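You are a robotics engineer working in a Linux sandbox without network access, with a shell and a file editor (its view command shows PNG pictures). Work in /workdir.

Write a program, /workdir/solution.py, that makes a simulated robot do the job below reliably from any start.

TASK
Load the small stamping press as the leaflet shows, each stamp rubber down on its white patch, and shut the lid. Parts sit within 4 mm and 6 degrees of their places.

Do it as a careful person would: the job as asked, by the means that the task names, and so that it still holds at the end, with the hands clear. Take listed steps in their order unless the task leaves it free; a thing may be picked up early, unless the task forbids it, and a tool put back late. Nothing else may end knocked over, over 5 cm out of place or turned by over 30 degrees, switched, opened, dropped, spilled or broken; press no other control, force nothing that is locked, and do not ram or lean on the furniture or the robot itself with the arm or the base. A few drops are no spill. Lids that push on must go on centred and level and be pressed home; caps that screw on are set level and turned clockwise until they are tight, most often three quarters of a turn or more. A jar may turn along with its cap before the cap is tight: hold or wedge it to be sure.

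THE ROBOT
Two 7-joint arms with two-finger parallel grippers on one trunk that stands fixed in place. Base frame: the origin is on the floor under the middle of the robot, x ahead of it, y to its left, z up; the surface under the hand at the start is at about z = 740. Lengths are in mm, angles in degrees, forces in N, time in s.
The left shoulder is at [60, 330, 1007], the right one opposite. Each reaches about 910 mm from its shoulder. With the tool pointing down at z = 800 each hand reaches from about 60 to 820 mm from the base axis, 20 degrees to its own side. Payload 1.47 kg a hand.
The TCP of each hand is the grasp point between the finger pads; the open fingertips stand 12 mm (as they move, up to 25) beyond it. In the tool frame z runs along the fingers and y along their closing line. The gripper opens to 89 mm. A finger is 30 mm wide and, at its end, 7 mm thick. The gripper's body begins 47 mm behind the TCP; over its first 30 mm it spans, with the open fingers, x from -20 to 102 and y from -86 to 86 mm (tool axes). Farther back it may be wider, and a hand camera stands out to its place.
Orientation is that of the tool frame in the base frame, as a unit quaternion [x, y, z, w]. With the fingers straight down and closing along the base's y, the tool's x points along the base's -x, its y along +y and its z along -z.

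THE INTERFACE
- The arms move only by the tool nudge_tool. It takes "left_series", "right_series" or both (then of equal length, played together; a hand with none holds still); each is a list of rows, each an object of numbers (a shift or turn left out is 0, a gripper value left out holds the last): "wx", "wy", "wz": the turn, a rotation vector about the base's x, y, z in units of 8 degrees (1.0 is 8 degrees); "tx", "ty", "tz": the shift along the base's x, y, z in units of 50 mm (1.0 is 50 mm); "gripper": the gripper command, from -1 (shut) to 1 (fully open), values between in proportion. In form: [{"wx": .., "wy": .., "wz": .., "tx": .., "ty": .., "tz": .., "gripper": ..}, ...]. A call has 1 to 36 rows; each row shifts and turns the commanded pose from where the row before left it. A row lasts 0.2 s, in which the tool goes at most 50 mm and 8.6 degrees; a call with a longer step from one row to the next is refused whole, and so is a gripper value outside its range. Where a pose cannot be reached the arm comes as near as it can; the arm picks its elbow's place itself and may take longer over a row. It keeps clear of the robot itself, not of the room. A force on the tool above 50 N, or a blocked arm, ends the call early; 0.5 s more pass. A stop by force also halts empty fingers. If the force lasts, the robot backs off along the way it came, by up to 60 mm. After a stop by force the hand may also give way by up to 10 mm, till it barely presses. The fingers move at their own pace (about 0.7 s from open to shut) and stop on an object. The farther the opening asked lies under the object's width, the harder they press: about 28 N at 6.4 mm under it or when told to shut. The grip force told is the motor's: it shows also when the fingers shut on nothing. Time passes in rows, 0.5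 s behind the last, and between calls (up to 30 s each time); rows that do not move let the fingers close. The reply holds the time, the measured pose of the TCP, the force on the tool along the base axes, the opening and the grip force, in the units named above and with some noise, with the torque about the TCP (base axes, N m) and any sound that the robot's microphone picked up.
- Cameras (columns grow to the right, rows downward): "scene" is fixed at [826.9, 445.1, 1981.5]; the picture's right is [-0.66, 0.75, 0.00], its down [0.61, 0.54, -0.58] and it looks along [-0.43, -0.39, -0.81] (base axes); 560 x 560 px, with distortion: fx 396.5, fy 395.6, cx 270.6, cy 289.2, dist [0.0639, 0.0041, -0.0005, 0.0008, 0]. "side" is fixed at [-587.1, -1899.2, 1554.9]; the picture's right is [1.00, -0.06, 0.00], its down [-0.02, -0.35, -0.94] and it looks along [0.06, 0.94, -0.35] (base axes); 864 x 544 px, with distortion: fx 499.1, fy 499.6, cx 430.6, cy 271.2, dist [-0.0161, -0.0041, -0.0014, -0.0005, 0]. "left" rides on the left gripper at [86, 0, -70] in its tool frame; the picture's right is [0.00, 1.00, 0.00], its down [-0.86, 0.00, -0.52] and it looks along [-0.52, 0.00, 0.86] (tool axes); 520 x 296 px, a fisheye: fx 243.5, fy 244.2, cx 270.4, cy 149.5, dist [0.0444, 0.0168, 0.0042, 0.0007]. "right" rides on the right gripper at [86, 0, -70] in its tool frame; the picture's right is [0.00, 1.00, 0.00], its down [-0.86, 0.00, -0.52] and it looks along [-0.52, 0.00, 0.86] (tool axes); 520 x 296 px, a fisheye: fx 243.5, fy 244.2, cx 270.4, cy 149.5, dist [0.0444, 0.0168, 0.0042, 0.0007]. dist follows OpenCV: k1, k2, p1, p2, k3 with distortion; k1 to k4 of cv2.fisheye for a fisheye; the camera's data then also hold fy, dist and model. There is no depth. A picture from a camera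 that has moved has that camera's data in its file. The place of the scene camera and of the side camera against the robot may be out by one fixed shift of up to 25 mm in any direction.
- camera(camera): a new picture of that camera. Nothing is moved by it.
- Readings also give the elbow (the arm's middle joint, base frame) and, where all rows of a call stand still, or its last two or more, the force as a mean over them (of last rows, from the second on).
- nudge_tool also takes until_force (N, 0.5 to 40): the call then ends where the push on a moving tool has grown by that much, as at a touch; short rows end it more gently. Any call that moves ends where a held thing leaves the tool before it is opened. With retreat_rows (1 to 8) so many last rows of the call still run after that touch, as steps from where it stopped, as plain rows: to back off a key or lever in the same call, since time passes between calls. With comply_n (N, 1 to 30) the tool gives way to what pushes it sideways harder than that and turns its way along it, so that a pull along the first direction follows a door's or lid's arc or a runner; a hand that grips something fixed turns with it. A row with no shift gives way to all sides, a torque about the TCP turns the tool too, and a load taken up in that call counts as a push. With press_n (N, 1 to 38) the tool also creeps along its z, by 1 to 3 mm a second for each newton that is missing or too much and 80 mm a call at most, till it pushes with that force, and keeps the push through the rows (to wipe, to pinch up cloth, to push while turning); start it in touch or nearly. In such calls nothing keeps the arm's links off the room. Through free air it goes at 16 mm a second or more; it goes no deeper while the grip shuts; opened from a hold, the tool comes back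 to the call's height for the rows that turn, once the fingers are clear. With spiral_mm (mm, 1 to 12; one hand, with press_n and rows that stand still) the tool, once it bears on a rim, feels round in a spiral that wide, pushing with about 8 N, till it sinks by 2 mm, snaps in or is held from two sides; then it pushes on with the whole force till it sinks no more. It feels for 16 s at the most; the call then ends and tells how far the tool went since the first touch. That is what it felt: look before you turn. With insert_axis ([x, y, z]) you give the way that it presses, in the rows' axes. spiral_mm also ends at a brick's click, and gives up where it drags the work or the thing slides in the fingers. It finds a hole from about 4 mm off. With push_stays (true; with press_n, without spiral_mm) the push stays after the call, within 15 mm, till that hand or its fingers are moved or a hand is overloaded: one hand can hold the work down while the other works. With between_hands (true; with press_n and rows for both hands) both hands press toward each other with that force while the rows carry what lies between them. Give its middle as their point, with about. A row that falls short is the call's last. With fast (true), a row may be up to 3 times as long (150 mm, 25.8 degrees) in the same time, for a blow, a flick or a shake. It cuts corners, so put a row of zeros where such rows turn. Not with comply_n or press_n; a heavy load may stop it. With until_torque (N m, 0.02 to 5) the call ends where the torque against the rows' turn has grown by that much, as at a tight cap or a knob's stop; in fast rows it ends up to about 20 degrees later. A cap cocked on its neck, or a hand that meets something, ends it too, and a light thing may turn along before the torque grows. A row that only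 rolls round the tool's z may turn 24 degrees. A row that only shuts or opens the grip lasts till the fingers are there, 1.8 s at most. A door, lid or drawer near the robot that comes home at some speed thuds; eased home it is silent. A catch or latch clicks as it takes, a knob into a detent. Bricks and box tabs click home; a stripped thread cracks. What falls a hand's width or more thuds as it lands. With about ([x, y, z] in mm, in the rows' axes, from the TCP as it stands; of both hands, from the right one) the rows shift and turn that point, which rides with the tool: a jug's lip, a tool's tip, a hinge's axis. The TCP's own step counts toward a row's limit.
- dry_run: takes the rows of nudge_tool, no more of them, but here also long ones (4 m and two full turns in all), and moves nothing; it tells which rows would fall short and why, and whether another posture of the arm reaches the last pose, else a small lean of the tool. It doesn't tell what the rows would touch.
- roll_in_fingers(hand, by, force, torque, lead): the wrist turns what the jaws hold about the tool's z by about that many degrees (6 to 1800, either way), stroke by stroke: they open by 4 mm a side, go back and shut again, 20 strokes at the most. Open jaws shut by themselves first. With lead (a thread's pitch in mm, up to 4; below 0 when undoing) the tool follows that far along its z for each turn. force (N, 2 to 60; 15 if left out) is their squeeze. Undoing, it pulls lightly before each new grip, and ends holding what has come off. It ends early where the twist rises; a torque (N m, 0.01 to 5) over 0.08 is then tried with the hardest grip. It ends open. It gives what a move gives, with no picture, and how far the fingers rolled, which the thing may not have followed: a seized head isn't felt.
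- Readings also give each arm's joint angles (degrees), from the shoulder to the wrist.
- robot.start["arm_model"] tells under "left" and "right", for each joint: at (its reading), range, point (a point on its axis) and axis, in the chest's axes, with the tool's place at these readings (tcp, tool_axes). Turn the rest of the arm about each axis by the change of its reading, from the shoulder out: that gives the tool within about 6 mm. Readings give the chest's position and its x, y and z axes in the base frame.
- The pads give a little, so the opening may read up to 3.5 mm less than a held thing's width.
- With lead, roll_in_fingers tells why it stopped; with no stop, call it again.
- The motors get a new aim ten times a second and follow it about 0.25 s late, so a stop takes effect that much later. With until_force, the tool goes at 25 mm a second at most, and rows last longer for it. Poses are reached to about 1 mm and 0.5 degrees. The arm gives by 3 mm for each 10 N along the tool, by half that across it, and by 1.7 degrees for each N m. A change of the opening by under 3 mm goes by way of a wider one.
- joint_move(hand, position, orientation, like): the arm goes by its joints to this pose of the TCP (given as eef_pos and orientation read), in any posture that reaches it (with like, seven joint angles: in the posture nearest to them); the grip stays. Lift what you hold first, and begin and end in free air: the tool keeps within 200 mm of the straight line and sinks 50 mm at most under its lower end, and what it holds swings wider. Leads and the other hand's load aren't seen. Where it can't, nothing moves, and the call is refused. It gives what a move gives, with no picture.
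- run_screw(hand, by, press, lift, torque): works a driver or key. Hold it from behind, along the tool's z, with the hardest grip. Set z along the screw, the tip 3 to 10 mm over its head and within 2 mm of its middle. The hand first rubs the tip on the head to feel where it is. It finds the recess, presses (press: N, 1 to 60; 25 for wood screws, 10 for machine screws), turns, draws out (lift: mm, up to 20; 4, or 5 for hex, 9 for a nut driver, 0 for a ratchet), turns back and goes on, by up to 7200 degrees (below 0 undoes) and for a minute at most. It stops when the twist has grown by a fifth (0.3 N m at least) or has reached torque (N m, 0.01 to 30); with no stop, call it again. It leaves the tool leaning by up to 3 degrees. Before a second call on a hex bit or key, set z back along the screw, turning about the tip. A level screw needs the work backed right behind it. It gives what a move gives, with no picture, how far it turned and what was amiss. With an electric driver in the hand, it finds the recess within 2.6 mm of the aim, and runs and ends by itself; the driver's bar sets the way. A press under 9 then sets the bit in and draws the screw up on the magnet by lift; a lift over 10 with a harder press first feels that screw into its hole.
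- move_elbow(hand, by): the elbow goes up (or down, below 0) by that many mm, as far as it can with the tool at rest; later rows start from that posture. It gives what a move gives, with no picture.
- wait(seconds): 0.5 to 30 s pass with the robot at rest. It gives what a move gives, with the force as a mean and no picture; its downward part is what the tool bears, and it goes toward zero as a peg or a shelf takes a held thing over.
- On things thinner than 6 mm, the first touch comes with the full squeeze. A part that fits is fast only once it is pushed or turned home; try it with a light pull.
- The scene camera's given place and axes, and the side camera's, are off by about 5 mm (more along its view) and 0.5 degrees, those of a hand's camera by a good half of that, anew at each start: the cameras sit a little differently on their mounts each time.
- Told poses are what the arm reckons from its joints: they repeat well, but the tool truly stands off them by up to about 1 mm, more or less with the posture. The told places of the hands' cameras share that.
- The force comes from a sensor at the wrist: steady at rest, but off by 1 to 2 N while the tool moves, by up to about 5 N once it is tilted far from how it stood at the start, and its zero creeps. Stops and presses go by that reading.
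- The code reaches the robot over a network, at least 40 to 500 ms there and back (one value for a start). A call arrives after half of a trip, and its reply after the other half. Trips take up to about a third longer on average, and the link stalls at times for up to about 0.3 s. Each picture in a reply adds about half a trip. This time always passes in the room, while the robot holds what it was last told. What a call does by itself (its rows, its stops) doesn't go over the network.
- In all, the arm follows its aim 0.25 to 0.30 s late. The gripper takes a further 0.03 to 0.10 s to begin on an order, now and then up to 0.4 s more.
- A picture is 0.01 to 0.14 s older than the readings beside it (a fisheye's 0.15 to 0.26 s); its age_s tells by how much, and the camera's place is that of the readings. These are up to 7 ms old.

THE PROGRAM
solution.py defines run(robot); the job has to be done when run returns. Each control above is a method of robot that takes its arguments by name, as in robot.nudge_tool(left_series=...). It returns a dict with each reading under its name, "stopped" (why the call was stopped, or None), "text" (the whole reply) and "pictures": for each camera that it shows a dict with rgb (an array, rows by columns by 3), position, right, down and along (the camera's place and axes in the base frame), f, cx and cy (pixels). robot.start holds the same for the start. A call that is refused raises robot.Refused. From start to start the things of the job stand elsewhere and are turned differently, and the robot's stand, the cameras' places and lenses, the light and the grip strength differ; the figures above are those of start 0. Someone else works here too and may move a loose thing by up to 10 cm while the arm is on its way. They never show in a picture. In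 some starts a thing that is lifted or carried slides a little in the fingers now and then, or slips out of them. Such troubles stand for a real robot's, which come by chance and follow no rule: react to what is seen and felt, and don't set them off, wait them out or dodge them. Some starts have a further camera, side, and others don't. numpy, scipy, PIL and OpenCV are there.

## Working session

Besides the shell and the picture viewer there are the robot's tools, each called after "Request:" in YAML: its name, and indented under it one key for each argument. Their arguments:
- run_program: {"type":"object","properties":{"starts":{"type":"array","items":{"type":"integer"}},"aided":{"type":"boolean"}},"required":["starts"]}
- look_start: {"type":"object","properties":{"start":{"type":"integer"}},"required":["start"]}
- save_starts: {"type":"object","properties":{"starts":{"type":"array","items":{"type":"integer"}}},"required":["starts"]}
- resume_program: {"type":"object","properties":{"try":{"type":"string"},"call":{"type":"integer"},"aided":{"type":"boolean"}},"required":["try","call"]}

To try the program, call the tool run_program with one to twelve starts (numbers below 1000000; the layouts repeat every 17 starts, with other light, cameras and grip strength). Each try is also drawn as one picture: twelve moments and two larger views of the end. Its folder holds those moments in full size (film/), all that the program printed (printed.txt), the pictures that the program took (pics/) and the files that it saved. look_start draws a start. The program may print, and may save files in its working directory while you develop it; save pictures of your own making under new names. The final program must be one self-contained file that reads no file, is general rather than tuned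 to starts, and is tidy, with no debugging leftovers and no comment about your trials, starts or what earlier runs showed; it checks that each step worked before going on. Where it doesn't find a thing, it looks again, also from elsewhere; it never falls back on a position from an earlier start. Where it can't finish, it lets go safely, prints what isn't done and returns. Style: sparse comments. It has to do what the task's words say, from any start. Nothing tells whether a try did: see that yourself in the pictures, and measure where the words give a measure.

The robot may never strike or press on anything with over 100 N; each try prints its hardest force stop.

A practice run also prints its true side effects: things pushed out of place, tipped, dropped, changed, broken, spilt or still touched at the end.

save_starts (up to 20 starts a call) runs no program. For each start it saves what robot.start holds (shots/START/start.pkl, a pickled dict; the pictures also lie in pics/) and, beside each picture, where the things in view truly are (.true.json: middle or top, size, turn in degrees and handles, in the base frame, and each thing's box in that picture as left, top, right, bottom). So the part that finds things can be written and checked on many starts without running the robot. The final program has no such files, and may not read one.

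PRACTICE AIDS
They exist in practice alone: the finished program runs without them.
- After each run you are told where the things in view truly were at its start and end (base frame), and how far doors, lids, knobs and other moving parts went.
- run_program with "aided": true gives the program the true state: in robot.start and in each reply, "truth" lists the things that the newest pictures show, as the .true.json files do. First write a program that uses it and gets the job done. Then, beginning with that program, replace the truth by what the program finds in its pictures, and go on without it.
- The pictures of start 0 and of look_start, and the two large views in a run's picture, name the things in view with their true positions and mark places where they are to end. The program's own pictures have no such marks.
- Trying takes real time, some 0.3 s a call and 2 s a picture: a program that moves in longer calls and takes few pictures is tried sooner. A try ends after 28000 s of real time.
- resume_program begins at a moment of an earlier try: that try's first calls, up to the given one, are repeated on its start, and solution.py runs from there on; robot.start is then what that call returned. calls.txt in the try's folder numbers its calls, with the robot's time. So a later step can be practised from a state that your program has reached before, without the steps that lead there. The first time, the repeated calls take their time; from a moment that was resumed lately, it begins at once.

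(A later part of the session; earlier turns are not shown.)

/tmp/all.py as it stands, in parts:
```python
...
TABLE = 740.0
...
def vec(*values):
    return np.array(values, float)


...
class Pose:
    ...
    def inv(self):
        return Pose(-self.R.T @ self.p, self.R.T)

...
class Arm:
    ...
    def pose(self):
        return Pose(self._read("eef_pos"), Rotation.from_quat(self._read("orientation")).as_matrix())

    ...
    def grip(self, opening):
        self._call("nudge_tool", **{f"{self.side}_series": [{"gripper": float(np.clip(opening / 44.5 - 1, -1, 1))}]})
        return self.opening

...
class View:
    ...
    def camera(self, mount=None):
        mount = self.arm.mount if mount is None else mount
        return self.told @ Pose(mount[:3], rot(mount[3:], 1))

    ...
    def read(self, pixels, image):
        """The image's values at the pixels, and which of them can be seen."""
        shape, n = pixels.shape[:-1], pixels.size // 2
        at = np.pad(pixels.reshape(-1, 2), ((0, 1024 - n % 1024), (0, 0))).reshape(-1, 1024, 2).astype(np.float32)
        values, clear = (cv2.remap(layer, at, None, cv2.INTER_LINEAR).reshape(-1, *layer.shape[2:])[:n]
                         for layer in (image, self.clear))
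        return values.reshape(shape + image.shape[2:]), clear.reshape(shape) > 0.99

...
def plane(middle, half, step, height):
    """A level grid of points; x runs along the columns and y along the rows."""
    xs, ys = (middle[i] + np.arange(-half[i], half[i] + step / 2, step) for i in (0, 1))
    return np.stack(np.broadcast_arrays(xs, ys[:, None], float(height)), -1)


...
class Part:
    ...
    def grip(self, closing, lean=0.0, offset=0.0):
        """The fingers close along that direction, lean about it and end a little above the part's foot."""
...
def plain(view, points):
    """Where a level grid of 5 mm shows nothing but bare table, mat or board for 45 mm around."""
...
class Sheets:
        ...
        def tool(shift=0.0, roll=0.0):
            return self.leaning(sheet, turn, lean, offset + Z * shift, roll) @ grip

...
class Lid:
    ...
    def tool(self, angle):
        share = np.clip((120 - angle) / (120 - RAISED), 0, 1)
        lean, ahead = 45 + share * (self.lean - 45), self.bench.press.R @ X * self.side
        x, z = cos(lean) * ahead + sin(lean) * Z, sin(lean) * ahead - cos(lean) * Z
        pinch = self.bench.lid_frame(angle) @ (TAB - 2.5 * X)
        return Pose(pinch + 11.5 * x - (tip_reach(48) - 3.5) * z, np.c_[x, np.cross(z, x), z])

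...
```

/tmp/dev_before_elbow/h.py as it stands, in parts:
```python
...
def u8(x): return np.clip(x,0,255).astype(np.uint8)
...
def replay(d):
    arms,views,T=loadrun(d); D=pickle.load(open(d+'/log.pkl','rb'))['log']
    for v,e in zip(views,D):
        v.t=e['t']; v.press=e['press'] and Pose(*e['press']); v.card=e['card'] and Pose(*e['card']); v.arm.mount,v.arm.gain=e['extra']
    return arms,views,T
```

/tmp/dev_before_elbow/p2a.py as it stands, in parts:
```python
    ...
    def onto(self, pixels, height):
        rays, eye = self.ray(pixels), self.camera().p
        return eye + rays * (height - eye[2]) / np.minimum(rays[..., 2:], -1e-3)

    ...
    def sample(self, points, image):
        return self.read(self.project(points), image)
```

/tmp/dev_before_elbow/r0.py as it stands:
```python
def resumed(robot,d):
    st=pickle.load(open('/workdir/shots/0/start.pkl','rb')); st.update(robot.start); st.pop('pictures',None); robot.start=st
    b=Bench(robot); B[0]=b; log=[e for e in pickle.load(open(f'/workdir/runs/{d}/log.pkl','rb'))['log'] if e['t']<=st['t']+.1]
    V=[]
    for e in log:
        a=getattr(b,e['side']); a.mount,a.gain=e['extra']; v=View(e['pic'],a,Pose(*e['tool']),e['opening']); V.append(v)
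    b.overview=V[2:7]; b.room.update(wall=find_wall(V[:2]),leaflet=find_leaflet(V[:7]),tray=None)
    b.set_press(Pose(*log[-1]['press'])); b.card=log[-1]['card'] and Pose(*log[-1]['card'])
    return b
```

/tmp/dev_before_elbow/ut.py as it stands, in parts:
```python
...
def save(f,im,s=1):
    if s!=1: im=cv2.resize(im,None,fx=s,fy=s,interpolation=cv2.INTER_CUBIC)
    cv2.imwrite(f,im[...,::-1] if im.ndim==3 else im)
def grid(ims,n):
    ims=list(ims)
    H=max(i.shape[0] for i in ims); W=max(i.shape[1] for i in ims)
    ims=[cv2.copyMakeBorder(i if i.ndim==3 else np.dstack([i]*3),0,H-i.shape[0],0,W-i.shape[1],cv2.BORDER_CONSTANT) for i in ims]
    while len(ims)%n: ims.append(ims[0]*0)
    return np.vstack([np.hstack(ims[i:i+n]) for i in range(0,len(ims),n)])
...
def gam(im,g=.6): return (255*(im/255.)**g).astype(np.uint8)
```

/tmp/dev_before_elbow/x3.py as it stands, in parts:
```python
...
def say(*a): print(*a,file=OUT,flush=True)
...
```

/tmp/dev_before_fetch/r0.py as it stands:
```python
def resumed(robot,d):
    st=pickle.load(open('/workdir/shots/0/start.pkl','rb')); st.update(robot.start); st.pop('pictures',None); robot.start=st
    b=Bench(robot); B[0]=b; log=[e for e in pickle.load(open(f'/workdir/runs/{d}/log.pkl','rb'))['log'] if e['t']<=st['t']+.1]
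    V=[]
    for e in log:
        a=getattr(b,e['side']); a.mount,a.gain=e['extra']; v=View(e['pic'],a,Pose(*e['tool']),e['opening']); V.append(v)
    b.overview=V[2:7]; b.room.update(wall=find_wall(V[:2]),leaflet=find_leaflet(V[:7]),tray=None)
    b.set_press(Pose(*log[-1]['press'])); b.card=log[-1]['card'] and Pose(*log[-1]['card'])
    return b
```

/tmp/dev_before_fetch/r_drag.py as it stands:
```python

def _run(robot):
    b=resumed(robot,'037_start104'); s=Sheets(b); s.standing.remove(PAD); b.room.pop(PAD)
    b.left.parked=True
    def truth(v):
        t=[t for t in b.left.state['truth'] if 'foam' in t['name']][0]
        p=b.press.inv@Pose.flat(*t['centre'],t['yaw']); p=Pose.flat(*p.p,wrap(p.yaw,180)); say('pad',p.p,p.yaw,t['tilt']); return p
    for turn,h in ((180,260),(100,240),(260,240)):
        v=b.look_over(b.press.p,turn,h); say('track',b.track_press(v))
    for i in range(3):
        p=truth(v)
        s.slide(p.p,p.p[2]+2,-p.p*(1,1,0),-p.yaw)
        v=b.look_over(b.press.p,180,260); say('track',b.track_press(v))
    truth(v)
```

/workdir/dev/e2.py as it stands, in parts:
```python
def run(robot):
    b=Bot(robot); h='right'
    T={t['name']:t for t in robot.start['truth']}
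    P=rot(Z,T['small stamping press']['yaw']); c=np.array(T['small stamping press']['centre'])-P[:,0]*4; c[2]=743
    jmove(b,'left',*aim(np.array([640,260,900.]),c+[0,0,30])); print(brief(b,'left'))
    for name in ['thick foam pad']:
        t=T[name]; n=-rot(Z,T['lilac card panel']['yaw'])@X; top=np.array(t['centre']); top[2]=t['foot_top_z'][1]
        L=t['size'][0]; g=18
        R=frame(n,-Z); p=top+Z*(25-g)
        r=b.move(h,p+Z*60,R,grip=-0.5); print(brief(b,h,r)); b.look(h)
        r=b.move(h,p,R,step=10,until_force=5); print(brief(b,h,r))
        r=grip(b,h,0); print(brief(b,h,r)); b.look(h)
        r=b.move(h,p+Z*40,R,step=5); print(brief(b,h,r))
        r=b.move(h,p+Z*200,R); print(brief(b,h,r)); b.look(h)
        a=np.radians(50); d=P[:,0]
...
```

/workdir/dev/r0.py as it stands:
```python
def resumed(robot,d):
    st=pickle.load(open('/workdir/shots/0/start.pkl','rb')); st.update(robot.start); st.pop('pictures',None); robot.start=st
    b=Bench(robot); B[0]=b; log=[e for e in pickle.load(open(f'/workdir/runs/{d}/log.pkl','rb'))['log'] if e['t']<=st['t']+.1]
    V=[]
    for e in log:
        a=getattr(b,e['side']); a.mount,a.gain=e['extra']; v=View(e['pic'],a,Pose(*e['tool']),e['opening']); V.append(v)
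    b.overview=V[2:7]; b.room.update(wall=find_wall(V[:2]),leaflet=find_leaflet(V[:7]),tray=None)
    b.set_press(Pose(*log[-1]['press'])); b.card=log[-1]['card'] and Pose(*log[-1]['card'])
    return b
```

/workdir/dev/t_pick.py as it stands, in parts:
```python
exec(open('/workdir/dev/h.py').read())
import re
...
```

View /tmp/o.png

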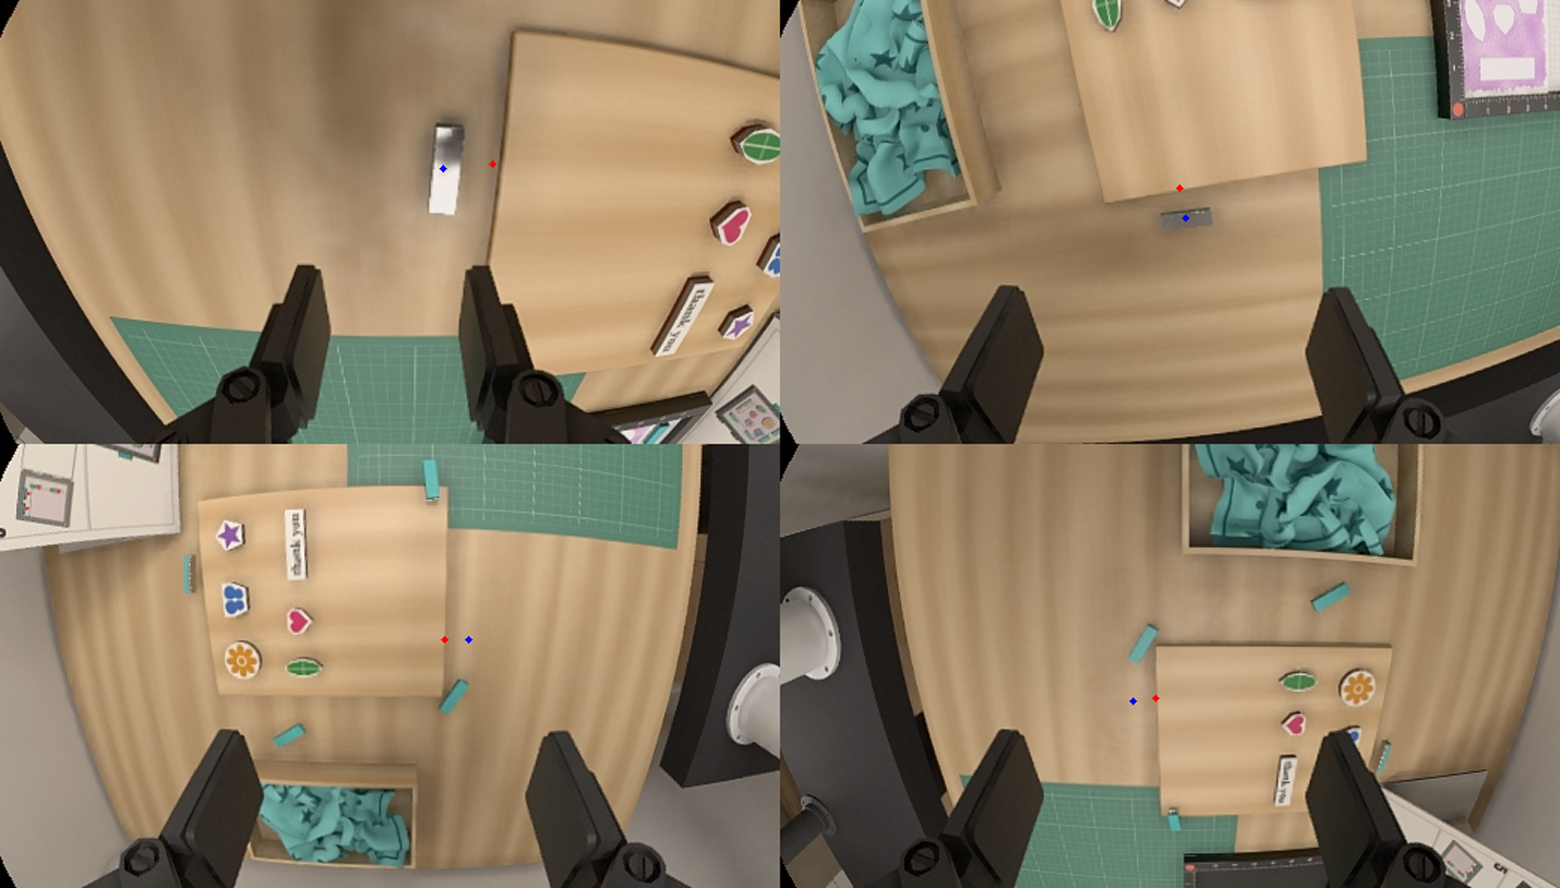

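```bash
cd /workdir; awk '$1>315' runs/054_start310/trace.txt | cut -c1-260; cat runs/054_start310/printed.txt | tail -5; cat > /tmp/a.py <<'E'
exec(open('/workdir/dev/h.py').read())
arms,views,T=replay('/workdir/runs/054_start310')
last={}
for i,v in enumerate(views):
    ch=[]
    for t in v.truth or []:
        if 'size' in t and t['name'] not in ('lilac card panel',):
            k=(t['name'],tuple(t['centre']),t['yaw'])
            if k not in last and i>20: ch.append((t['name'][:14],t['centre'],t['yaw'],t['tilt']))
            last[k]=1
    if v.t>315: print(i,v.t,v.tag,v.arm.side,v.tool.p.round(),ch)
for t in views[5].truth: print(t['name'],t['centre'],t.get('size'),t.get('yaw'),t.get('tilt'))
E
python3 /tmp/a.py
```

```text
REFUSED joint_move it found no way there; nothing moved
REFUSED joint_move it found no way there; nothing moved
REFUSED joint_move it found no way there; nothing moved
REFUSED joint_move it found no way there; nothing moved
REFUSED joint_move it found no way there; nothing moved
REFUSED joint_move it found no way there; nothing moved
REFUSED joint_move it found no way there; nothing moved
REFUSED joint_move it found no way there; nothing moved
318 track False 0.98 0.76 -0.06  r o88.3
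328 feel [0. 0.] -0.94  r o0.0
352 pinch None  r o1.3 |lilac  hand[ 0.7 -0.3 55.6] y89 t89
355 out  r o1.3 |lilac  hand[ 0.5  0.1 55.3] y90 t89
361 track False 0.95 0.78 -0.22  r o1.3
361 hover  r o1.3 |lilac  hand[ 0.8 -0.2 55.3] y80 t60
373 side 14.2  r o1.3 |lilac  [-25.3 -23.2 808. ] y-11 t60
376 pushed 0.15  r o1.3
376 pushed 0.15  r o1.3
376 pushed 0.15  r o1.3
377 floor 0.87  r o1.3 |lilac  [-25.8 -16.  799. ] y0 t60
395 ladder 20.4  r o49.9 |lilac  [-18.2 -16.4 758. ] y0 t9
398 ladder  r o49.9 |lilac  [-17.3 -16.1 750. ] y0 t0
408 track False 1.0 1.0 0.20  r o88.8
408 card [-17.6 -16.5  -0. ] 0.15  r o88.8
421 slide [-1.9 -7.5 -0. ] [-1.3 -1.3  3.9]  r o49.9 |lilac  [-17.9 -17.3 750. ] y0 t0
426 track False 0.99 0.17 -0.04  r o88.8
426 card [-17.7 -17.9  -0. ] 0.21  r o88.8
426 known [('magne', 0.95, 815.0, 175.0), ('magne', 0.95, 596.0, 343.0), ('magne', 0.94, 491.0, 215.0), ('magne', 0.94, 521.0, 336.0), ('e sta', 0.9, 748.0, 135.0), ('e but', 0.93, 747.0, 200.0), ('e dai', 0.91, 747.0, 264.0), ('e gre', 0.86, 680.0, 149.0), ('
452 inspect a magnet [817.9 176.4 744.5] -97 [-0. -0.  1.] 1.0  l o88.8
457 refit a magnet 1.0 0.80 -0.73  l o48.8
464 down -1.3 40 49 4.5  l o48.8
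470 miss the fingers got no hold of a magnet 
476 inspect a magnet None  l o49.3
484 inspect a magnet None  l o49.3
491 inspect a magnet None  l o49.3
495 around [817.9 176.4] [('magne', 0.95, 596.0, 343.0), ('magne', 0.94, 491.0, 215.0), ('magne', 0.94, 521.0, 336.0), ('e but', 0.93, 747.0, 200.0), ('e gre', 0.86, 680.0, 149.0), ('magne', 0.92, 886.0, 169.0), ('e sta', 0.9, 741.0, 129.0), ('e but', 0.95, 72
508 tray [670.7 459.3 765. ] -179.8 0.88 
508 inspect a magnet [596.3 347.2 743.2] -79 [-0.  0.  1.] 1.0  l o88.8
516 refit a magnet 1.0 0.43 -0.18  l o20.8
523 down 0.70 12 21 1.2  l o20.8
526 held  l o12.0 |daisy  hand[ 108.9 -127.6   50.5] y-12 t180 |butter hand[175.5 -95.4  68.6] y10 t180 |star r hand[ 229.8 -101.4   83.5] y-12 t180 |leaf r hand[ 87.7 -63.7  44.5] y-12 t180 |heart  hand[132.9 -53.3  56.8] y-12 t180 |greeti hand[206.3 -30.8  7
534 track False 0.97 2.1 0.12  l o12.0
534 hover True  l o12.0 |teal m hand[-7.1  0.7 26.6] y-0 t1
543 landed [0.  0.8 0.6]  l o12.0
545 put [-0.6 -1.3  0.6] [-0.2  0.  -0.6]  l o12.0 |teal m hand[-7.2  0.2 26.4] y0 t1
550 track False 0.98 0.19 -0.05  l o16.8
550 refit a magnet 1.0 0.30 0.47  l o16.8
550 sits a magnet 1.1 0.74 0.00 -0.84  |teal m [-43.   69.3 753. ] y-179 t0
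557 inspect a magnet [489.7 215.9 742.9] -36 [-0.  0.  1.] 1.0  l o16.8
561 refit a magnet 1.0 0.61 0.03  l o20.8
570 down 1.3 12 21 0.00  l o20.8
573 held  l o12.0
579 track False 0.95 0.21 0.02  l o12.0
579 hover True  l o12.0 |teal m hand[-0.2  0.7 24.6] y-0 t0
589 landed [-0.3  0.7  0.1]  l o12.0
591 put [-1.  -0.8  0.2] [ 0.1 -0.6 -0.7]  l o12.0 |teal m hand[ 0.1 -0.6 24.9] y0 t0 |lilac  hand[ 30.1 -87.4  28.3] y-1 t0
595 track False 0.99 0.29 -0.06  l o17.3
595 refit a magnet 0.97 0.46 0.21  l o17.3
595 sits a magnet 0.85 0.49 0.00 -0.56 
603 inspect a magnet [520.3 339.  743.3] -15 [-0.  0.  1.] 1.0  l o17.3
608 refit a magnet 1.0 0.29 0.19  l o21.1
614 down 0.95 12 21 0.00  l o20.8
616 held  l o12.0
624 track False 1.0 1.0 0.04  l o12.0
624 hover True  l o12.0 |teal m hand[-0.7 -0.3 24.3] y-0 t0
633 landed [-0.5  0.4 -0.1]  l o12.0
634 put [-0.4  0.4  0.2] [-0.4  0.4 -0.3]  l o12.0 |teal m hand[-42.2  32.8  24.8] y90 t0 |teal m hand[-0.7  0.  24.9] y1 t0
639 track False 1.0 0.06 0.04  l o17.3
639 refit a magnet 0.89 1.3 0.17  l o17.3
639 sits a magnet 1.7 0.35 0.00 -0.85 
650 inspect a magnet [885.6 168.7 744.1] -98 [ 0. -0.  1.] 1.0  l o16.8
END fo0.9 gr0.9 li0.7 te1.4 te1.7 te1.1 te90.9 st269.1/y109 bu353.0/y146 da411.8/y109 gr175.2/y113 le349.9/y89 he295.6/y109 lid[]
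Not done: magnets, stamps, shutting the lid (a magnet cannot be brought to its place).
fo0.9 gr0.9 li0.7 te1.4 te1.7 te1.1 te90.9 st269.1/y109 bu353.0/y146 da411.8/y109 gr175.2/y113 le349.9/y89 he295.6/y109 lid[] 470miss
28 318.2 look_over right [576. -99. 894.] [('magnetic grid ', [582.0, -97.0, 749.0], 160.0, 0)]
29 333.6 see right [ 699. -374.  980.] []
30 336.2 see right [ 692. -449.  955.] [('sign block', [700.0, -445.0, 525.0], -90.0, 0)]
31 338.7 see right [ 685. -506.  943.] []
32 361.0 take right [586. -82. 915.] []
33 407.5 look_over right [576. -99. 894.] []
34 425.6 look_over right [ 576. -100.  894.] []
35 448.5 close_views left [732. 165. 785.] [('daisy rubber s', [746.0, 259.0, 752.0], 89.0, 180), ('butterfly rubb', [745.0, 195.0, 752.0], 89.0, 180), ('star rubber st', [746.0, 131.0, 752.0], 89.0, 180), ('leaf rubber st', [679.0, 267.0, 752.0], 89.0, 180), ('heart rubber s', [678.0, 219.0, 752.0], 89.0, 180), ('greeting rubbe', [671.0, 140.0, 752.0], 94.0, 180), ('stamp board', [660.0, 197.0, 744.0], -91.0, 0)]
36 451.5 close_views left [806. 158. 836.] []
37 457.3 pick left [817. 176. 812.] []
38 473.7 close_views left [736. 166. 783.] [('daisy rubber s', [745.0, 257.0, 752.0], 89.0, 180), ('butterfly rubb', [727.0, 183.0, 752.0], 111.0, 178), ('star rubber st', [744.0, 129.0, 752.0], 89.0, 180), ('leaf rubber st', [678.0, 266.0, 752.0], 89.0, 180), ('heart rubber s', [677.0, 218.0, 752.0], 89.0, 180), ('greeting rubbe', [670.0, 139.0, 752.0], 93.0, 180), ('teal magnet', [886.0, 168.0, 744.0], -98.0, 0), ('stamp board', [659.0, 196.0, 744.0], -91.0, 0)]
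39 476.3 close_views left [809. 159. 832.] []
40 481.5 close_views left [810. 228. 817.] []
41 484.3 close_views left [747. 166. 800.] []
42 487.6 close_views left [764. 220. 802.] []
43 490.6 close_views left [781. 133. 815.] []
44 494.9 look_over left [784. 183. 934.] []
45 504.7 close_views left [554. 315. 823.] []
46 507.5 close_views left [643. 327. 823.] []
47 515.7 pick left [596. 348. 811.] []
48 533.5 shift left [ 598. -175.  810.] [('teal magnet', [598.0, -176.0, 783.0], -20.0, 1), ('sheet holder', [693.0, -432.0, 756.0], -97.0, 0)]
49 550.2 fill left [ 600. -176.  831.] [('teal magnet', [599.0, -176.0, 753.0], -19.0, 0)]
50 554.2 close_views left [501. 265. 822.] []
51 557.0 close_views left [446. 192. 823.] []
52 561.2 pick left [490. 216. 807.] []
53 579.4 shift left [ 550. -156.  808.] [('teal magnet', [549.0, -157.0, 783.0], -20.0, 0)]
54 595.4 fill left [ 548. -157.  827.] [('teal magnet', [548.0, -157.0, 753.0], -20.0, 0)]
55 600.0 close_views left [512. 384. 823.] []
56 602.9 close_views left [489. 298. 823.] []
57 607.5 pick left [520. 339. 808.] []
58 623.7 shift left [ 530. -106.  807.] [('teal magnet', [529.0, -106.0, 783.0], 70.0, 0)]
59 639.1 fill left [ 530. -107.  827.] [('teal magnet', [547.0, -157.0, 753.0], -20.0, 0), ('teal magnet', [530.0, -107.0, 753.0], 70.0, 0)]
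60 646.9 close_views left [884. 195. 834.] []
61 649.5 close_views left [810. 204. 783.] []
small stamping press [579.0, -95.0, 749.0] [189.0, 230.0, 18.0] 160.0 0
daisy rubber stamp [745.0, 262.0, 752.0] [40.0, 40.0, 8.0] 90.0 180
butterfly rubber stamp [745.0, 198.0, 752.0] [34.0, 26.0, 8.0] 90.0 180
star rubber stamp [746.0, 134.0, 752.0] [30.0, 29.0, 8.0] 90.0 180
leaf rubber stamp [678.0, 270.0, 752.0] [20.0, 40.0, 8.0] 90.0 180
heart rubber stamp [677.0, 222.0, 752.0] [26.0, 25.0, 8.0] 90.0 180
greeting rubber stamp [678.0, 148.0, 752.0] [66.0, 18.0, 8.0] 90.0 180
teal magnet [490.0, 216.0, 744.0] [40.0, 12.0, 8.0] -36.0 0
teal magnet [818.0, 175.0, 744.0] [40.0, 12.0, 8.0] -98.0 0
teal magnet [596.0, 347.0, 744.0] [40.0, 12.0, 8.0] -79.0 0
teal magnet [520.0, 339.0, 744.0] [40.0, 12.0, 8.0] -15.0 0
lilac card panel [698.0, -392.0, 803.0] [114.0, 162.0, 1.0] -96.0 90
magnetic grid sheet [693.0, -432.0, 820.0] [148.0, 196.0, 2.0] -96.0 90
thick foam pad [689.0, -472.0, 820.0] [148.0, 196.0, 4.0] 84.0 90
stamp board [660.0, 200.0, 744.0] [210.0, 250.0, 8.0] -90.0 0
teal napkin [667.0, 462.0, 762.0] None None None
```

```bash
cd /workdir; grep -n -B3 -A2 REFUSED runs/054_start310/trace.txt | cut -c1-150 | head -60; grep -n -E " (44[0-9]|45[0-9]|46[0-9]|47[0-5])\.[0-9]" runs/054_start310/calls.txt | cut -c1-200; cat dev/r_drag.py; grep -c REFUSED runs/05*/trace.txt runs/049*/trace.txt | grep -v ":0"
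```

```text
10-92 tab 178.0 0.46 0.45  r o88.8
11-112 pinch None  r o4.0
12-116 out  r o4.0 |thick  hand[ 0.   0.1 73.4] y-82 t90
13:REFUSED joint_move it found no way there; nothing moved
14:REFUSED joint_move it found no way there; nothing moved
15:REFUSED joint_move it found no way there; nothing moved
16:REFUSED joint_move it found no way there; nothing moved
17:REFUSED joint_move it found no way there; nothing moved
18:REFUSED joint_move it found no way there; nothing moved
19:REFUSED joint_move it found no way there; nothing moved
20:REFUSED joint_move it found no way there; nothing moved
21-129 track False 0.84 0.65 0.08  r o4.0
22-129 hover  r o4.0 |thick  hand[-1.8 -0.8 79.7] y81 t50 |press  [-306.8 -118.2  873. ] y112 t0
235:235 444.0 s joint_move
236:236 447.4 s joint_move
237:237 448.5 s wait
238:238 448.6 s camera
239:239 450.4 s nudge_tool
240:240 451.5 s wait
241:241 451.6 s camera
242:242 453.4 s nudge_tool
243:243 456.2 s joint_move
244:244 457.3 s wait
245:245 457.5 s camera
246:246 458.6 s nudge_tool
247:247 460.3 s nudge_tool
248:248 464.5 s nudge_tool
249:249 465.6 s nudge_tool
250:250 466.9 s nudge_tool
251:251 468.2 s nudge_tool
252:252 469.6 s nudge_tool
253:253 472.6 s joint_move
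254:254 473.7 s wait
255:255 473.8 s camera
256:256 475.2 s nudge_tool

def _run(robot):
    b=resumed(robot,'043_start124'); s=Sheets.__new__(Sheets); s.bench,s.arm,s.room=b,b.right,b.room
    b.left.parked=True
    def truth():
        T=robot.camera(camera='right')['truth']
        out=[]
        for n in ('lilac','grid'):
            t=[t for t in T if n in t['name'] and 'size' in t]
            if t:
                t=t[0]; p=b.press.inv@Pose.flat(*t['centre'],t['yaw']); out.append(p)
        return out
    def trial(name,point,shift,turn,opening,force):
        p0=truth()[0]
        arm,_=s.rest_finger(point,CARD_TOP,opening)
        tip,R=lowest_corner(arm.aim.R,opening),rot(Z,turn)@arm.aim.R
        a=arm.pose; goal=Pose(arm.aim@tip+b.press.R@shift-R@tip,R)
        arm.wipe(goal,force); f=arm.force; e=arm.pose
        arm.follow(arm.aim+Z*40)
        p1=truth()[0]
        say(name,'lean',round(np.degrees(np.arccos(-a.R[2,2]))),'lag',goal.p-e.p,turn_of(goal.R@e.R.T),'f',f,'card',p0.p,round(p0.yaw,1),'->',p1.p,round(p1.yaw,1))
    trial('wall f2',vec(0,0,0),vec(-35,0,0),-6,50,2.5)
    trial('wall f4',vec(-10,0,0),vec(-20,0,0),-4,50,4.5)
    trial('wall f4',vec(-10,0,0),vec(-10,-30,0),0,50,4.5)
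    trial('wall f4',vec(-10,-10,0),vec(-15,-15,0),0,50,4.5)
runs/054_start215/trace.txt:2
runs/054_start310/trace.txt:8
runs/054_start406/trace.txt:1
runs/049_start200/trace.txt:1
runs/049_start205/trace.txt:10
runs/049_start208/trace.txt:8
```

```bash
cd /workdir; cat > dev/r_x.py <<'E'

def _run(robot):
    b=resumed(robot,'054_start310'); arm=b.left
    def truth(tag):
        T=robot.camera(camera='left')['truth']
        say(tag,arm.pose.p,arm.opening,[(t['centre'],t['yaw'],t['tilt'],arm.pose.inv@vec(*t['centre'])) for t in T if 'teal magnet' in t['name'] and t['centre'][0]>750])
    truth('at')
    for o in (46,43,40,36,0):
        arm.grip(o); truth(o)
E
sh mk.sh dev/x3.py dev/r0.py dev/r_x.py; sed -n 246,252p runs/054_start310/calls.txt
```

```text
246 458.6 s nudge_tool
247 460.3 s nudge_tool
248 464.5 s nudge_tool
249 465.6 s nudge_tool
250 466.9 s nudge_tool
251 468.2 s nudge_tool
252 469.6 s nudge_tool
```

Request:
resume_program:
  try: "054_start310"
  call: 249
  aided: true

```text
start 310: the program ran to its end; ended at 476 s after 12 calls; force stops 0; side effects: none; picture: runs/055_start310/film.png
truly, at the start (base frame, mm): small stamping press middle [579.0, -95.0, 749.0], turned 160.0 degrees; daisy rubber stamp middle [745.0, 262.0, 752.0], turned 90.0 degrees; butterfly rubber stamp middle [745.0, 198.0, 752.0], turned 90.0 degrees; star rubber stamp middle [746.0, 134.0, 752.0], turned 90.0 degrees; leaf rubber stamp middle [678.0, 270.0, 752.0], turned 90.0 degrees; heart rubber stamp middle [677.0, 222.0, 752.0], turned 90.0 degrees; greeting rubber stamp middle [678.0, 148.0, 752.0], turned 90.0 degrees; teal magnet middle [490.0, 216.0, 744.0], turned -36.0 degrees; teal magnet middle [818.0, 175.0, 744.0], turned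 -98.0 degrees; teal magnet middle [596.0, 347.0, 744.0], turned -79.0 degrees; teal magnet middle [520.0, 339.0, 744.0], turned -15.0 degrees; lilac card panel middle [698.0, -392.0, 803.0], turned -96.0 degrees; magnetic grid sheet middle [693.0, -432.0, 820.0], turned -96.0 degrees; thick foam pad middle [689.0, -472.0, 820.0], turned 84.0 degrees; sheet holder middle [693.0, -432.0, 756.0], turned -96.0 degrees; stamp board middle [660.0, 200.0, 744.0], turned -90.0 degrees
truly, at the end (base frame, mm): small stamping press middle [579.0, -95.0, 749.0], turned 160.0 degrees; daisy rubber stamp middle [745.0, 262.0, 752.0], turned 90.0 degrees; butterfly rubber stamp middle [745.0, 198.0, 752.0], turned 90.0 degrees; star rubber stamp middle [746.0, 134.0, 752.0], turned 90.0 degrees; leaf rubber stamp middle [678.0, 270.0, 752.0], turned 90.0 degrees; heart rubber stamp middle [677.0, 222.0, 752.0], turned 90.0 degrees; greeting rubber stamp middle [676.0, 147.0, 752.0], turned 90.0 degrees; teal magnet middle [490.0, 216.0, 744.0], turned -36.0 degrees; teal magnet middle [886.0, 168.0, 744.0], turned -98.0 degrees; teal magnet middle [520.0, 339.0, 744.0], turned -15.0 degrees; lilac card panel middle [605.0, -86.0, 750.0], turned 160.0 degrees; magnetic grid sheet middle [583.0, -96.0, 749.0], turned 160.0 degrees; thick foam pad middle [583.0, -97.0, 746.0], turned 160.0 degrees; stamp board middle [660.0, 200.0, 744.0], turned -90.0 degrees; press leaflet middle [911.0, -90.0, 873.0], turned -88.0 degrees; teal napkin middle [667.0, 462.0, 762.0], its own corners [[576.0, 526.0, 783.0], [590.0, 397.0, 744.0], [749.0, 404.0, 744.0], [724.0, 523.0, 744.0]], 29% lying open
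truly, parts that move: small press lid turns from 0 (shut) to 178 (open) degrees: 178 at the start, 178 to 178 on the way, 178 at the end
fo1.1 gr0.7 li0.7 te407.3/y-16 te378.0/y-16 te325.0/y74 te248.3/y74 st274.2/y110 bu374.9/y125 da416.7/y110 gr184.6/y110 le292.4/y-88/t0 he299.6/y110 lid[]
```

```bash
cd /workdir; cat runs/055_start310/trace.txt | cut -c1-250
```

```text
at [816.6 176.5 770.6] 48.8 [([886.0, 168.0, 744.0], -98.0, 0, array([47.3,  0. , 58. ]))]
46 [816.6 176.4 770.7] 46.1 [([886.0, 168.0, 744.0], -98.0, 0, array([47.2, -0.1, 58. ]))]
43 [816.6 176.5 770.6] 42.9 [([886.0, 168.0, 744.0], -98.0, 0, array([47.3,  0. , 58. ]))]
40 [816.6 176.4 770.7] 40.0 [([886.0, 168.0, 744.0], -98.0, 0, array([47.2, -0.1, 58. ]))]
36 [816.6 176.5 770.6] 36.0 [([886.0, 168.0, 744.0], -98.0, 0, array([47.3,  0. , 58. ]))]
0 [816.6 176.5 770.6] 0.0 [([886.0, 168.0, 744.0], -98.0, 0, array([47.3,  0. , 58. ]))]
END fo1.1 gr0.7 li0.7 te407.3/y-16 te378.0/y-16 te325.0/y74 te248.3/y74 st274.2/y110 bu374.9/y125 da416.7/y110 gr184.6/y110 le292.4/y-88/t0 he299.6/y110 lid[]
```

```bash
cd /workdir; cat dev/p2a.py dev/p2d.py; cat > /tmp/a.py <<'E'
exec(open('/workdir/dev/h.py').read())
ims=[]
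ds=sorted(glob.glob('/workdir/runs/049_start20*')+glob.glob('/workdir/runs/049_start210')+glob.glob('/workdir/runs/054_start21*'))
for d in ds:
    arms,views,T=replay(d); ov=[v for v in views if v.tag=='survey'][2:]
    for v in ov: 
        e=[w for w in views if w.arm is v.arm][-1]
    pts=plane((560,100),(300,420),2.5,TABLE); acc=np.zeros(pts.shape); best=np.full(pts.shape[:2],1e9)
    for v in ov:
        val,seen=v.sample(pts,v.rgb); dist=np.linalg.norm(pts-v.onto(v.centre,TABLE),axis=-1)
        m=seen&(dist<best); acc[m]=val[m]; best[m]=dist[m]
    im=gam(u8(acc),.8).copy()
    P=plane((530,150),(250,350),5,TABLE); bare=P[np.any([plain(v,P) for v in ov],0)]
    for p in bare: im[int((p[1]+320)/2.5),int((p[0]-260)/2.5)]=(255,0,0)
    im=np.ascontiguousarray(im[::-1]); cv2.putText(im,str(int(d.split('start')[1])%17),(3,15),0,.5,(255,255,0),1)
    ims.append(im)
save('/tmp/o.png',grid(ims,6))
E
python3 /tmp/a.py
```

```text
    def ray(self, pixels):
        flat = (np.asarray(pixels, float) - self.centre) / self.focal
        t = r = np.linalg.norm(flat, axis=-1, keepdims=True) + 1e-9
        for _ in range(8):
            t = r / np.polyval(np.r_[self.dist[::-1], 1], t * t)
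        return np.concatenate([flat / r * np.sin(t), np.cos(t)], -1) @ self.camera().R.T

    def onto(self, pixels, height):
        rays, eye = self.ray(pixels), self.camera().p
        return eye + rays * (height - eye[2]) / np.minimum(rays[..., 2:], -1e-3)

    @cached_property
    def clear(self):
        """1 where the picture is not hidden by the hand's own fingers."""
        mask = np.ones(self.rgb.shape[:2], np.uint8)
        inner, tip = self.opening / 2 - 0.5, tip_reach(self.opening) + 1
        for sign in (-1, 1):
            for width, near, far in ((9, tip - 14, tip), (16, tip - 44, tip - 11), (22, tip - 75, tip - 44)):
                grid = np.mgrid[-16:16:3j, inner:inner + width:3j, near:far:4j].reshape(3, -1).T * (1, sign, 1)
                cv2.fillConvexPoly(mask, cv2.convexHull(np.int32(self.project(self.tool @ grid))), 0)
        return cv2.erode(mask, np.ones((3, 3)), borderValue=0).astype(np.float32)

    @cached_property
    def logs(self):
        """Logarithms of the colours, without the camera's cast."""
        return np.log(cv2.GaussianBlur(self.rgb, (0, 0), 0.6) * self.arm.gain + 12).astype(np.float32)

    @cached_property
    def hue(self):
        """Red over green and blue over green."""
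        return self.logs[..., ::2] - self.logs[..., 1:2]

    def read(self, pixels, image):
        """The image's values at the pixels, and which of them can be seen."""
        shape, n = pixels.shape[:-1], pixels.size // 2
        at = np.pad(pixels.reshape(-1, 2), ((0, 1024 - n % 1024), (0, 0))).reshape(-1, 1024, 2).astype(np.float32)
        values, clear = (cv2.remap(layer, at, None, cv2.INTER_LINEAR).reshape(-1, *layer.shape[2:])[:n]
                         for layer in (image, self.clear))
        return values.reshape(shape + image.shape[2:]), clear.reshape(shape) > 0.99

    def sample(self, points, image):
        return self.read(self.project(points), image)


# ---------------------------------------------------------------- finding what is in the way

def fused(views, points, feature):
    """A feature's mean over the views that show each point; NaN where none does."""
    values, seen = np.array([view.sample(points, feature(view)) for view in views]).swapaxes(0, 1)
    return (values * seen).sum(0) / np.where(seen.any(0), seen.sum(0), np.nan)


def find_wall(views):
    """The wall stands at the table's left edge; the box begins a little before it."""
    points = plane((380, 700), (140, 300), 5, TABLE)
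    wood = np.nan_to_num(fused(views, points, wooden) - 0.4).mean(1)
    return Box(Pose.flat(500, points[np.cumsum(wood).argmax(), 0, 1] + 480, 1000), (2000, 500, 2000))


def find_leaflet(views):
    """The near sheet of the leaflet's tent leans away from a straight foot."""
    def white(view):
        return grey(view) * ramp(view.logs.mean(2) - np.percentile(view.logs, 70), -0.45, -0.2)

    def marks(view, pose, reach):
        edges = np.r_[line((0, -210, 0), (0, 210, 0), -X, 10),
                      *(line((0, s * 210, 0), (70, s * 210, 137), s * Y, 10) for s in (-1, 1))]
        return [find_edges(view, pose, edges, white(view), reach, 0.3)]

    points, kernel = plane((780, 0), (180, 500), 5, TABLE), np.zeros((101, 13), np.float32)
    kernel[8:-8, 6:], kernel[8:-8, :6], kernel[:5, 6:9], kernel[-5:, 6:9] = 1, -1, -2, -2
    paper = np.nan_to_num(fused(views, points, white) - 0.5).astype(np.float32)
    score = cv2.filter2D(paper, -1, kernel / np.abs(kernel).sum())
    if score.max() < 0.15:
        return None
    guess = Pose.flat(*points.reshape(-1, 3)[score.argmax()])
    foot, _ = fit_marks(views, guess, marks, (15, 15, 0, 0, 0, 3), (14, 8, 4))
    return Box(foot @ Pose(np.zeros(3), rot(Y, 27)) @ Pose.flat(60, 0, 148), (60, 212, 152))


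def fit_tray(views, guesses):
    """The tray's rim is lighter than what it holds."""
    def marks(view, pose, reach):
        return [find_edges(view, pose, outline((104, 61, 0), 100 * Z, 8, 16 * Z), -view.logs[..., 0], reach, 0.15)]

    pose, share = max((fit_marks(views, guess, marks, (15, 15, 0, 0, 0, 4), (8, 4, 2)) for guess in guesses),
                      key=lambda fit: fit[1])
    TRACE("tray", None, pose.p, pose.yaw, share)
    return Box(pose if share > 0.4 else guesses[0], (110, 67, 25))


def find_tray(views):
    """The tray of napkins that share the magnets' colour."""
    points = plane((600, 400), (350, 350), 4, 781)
    mask = cv2.morphologyEx(np.uint8(fused(views, points, teal) > 0.4), cv2.MORPH_OPEN, np.ones((3, 3)))
    patch = max(blobs(cv2.morphologyEx(mask, cv2.MORPH_CLOSE, np.ones((5, 5)))), key=len, default=[])
    if len(patch) < 250:
        return None
    middle, size, turn = cv2.minAreaRect(points[tuple(patch.T)][:, :2].astype(np.float32))
    napkins = Pose.flat(*middle, 765, turn + 90 * (size[1] > size[0]))
    return fit_tray(views, [napkins @ Pose.flat(x, y) for x in (0, -16, 16) for y in (0, -10, 10)])
```

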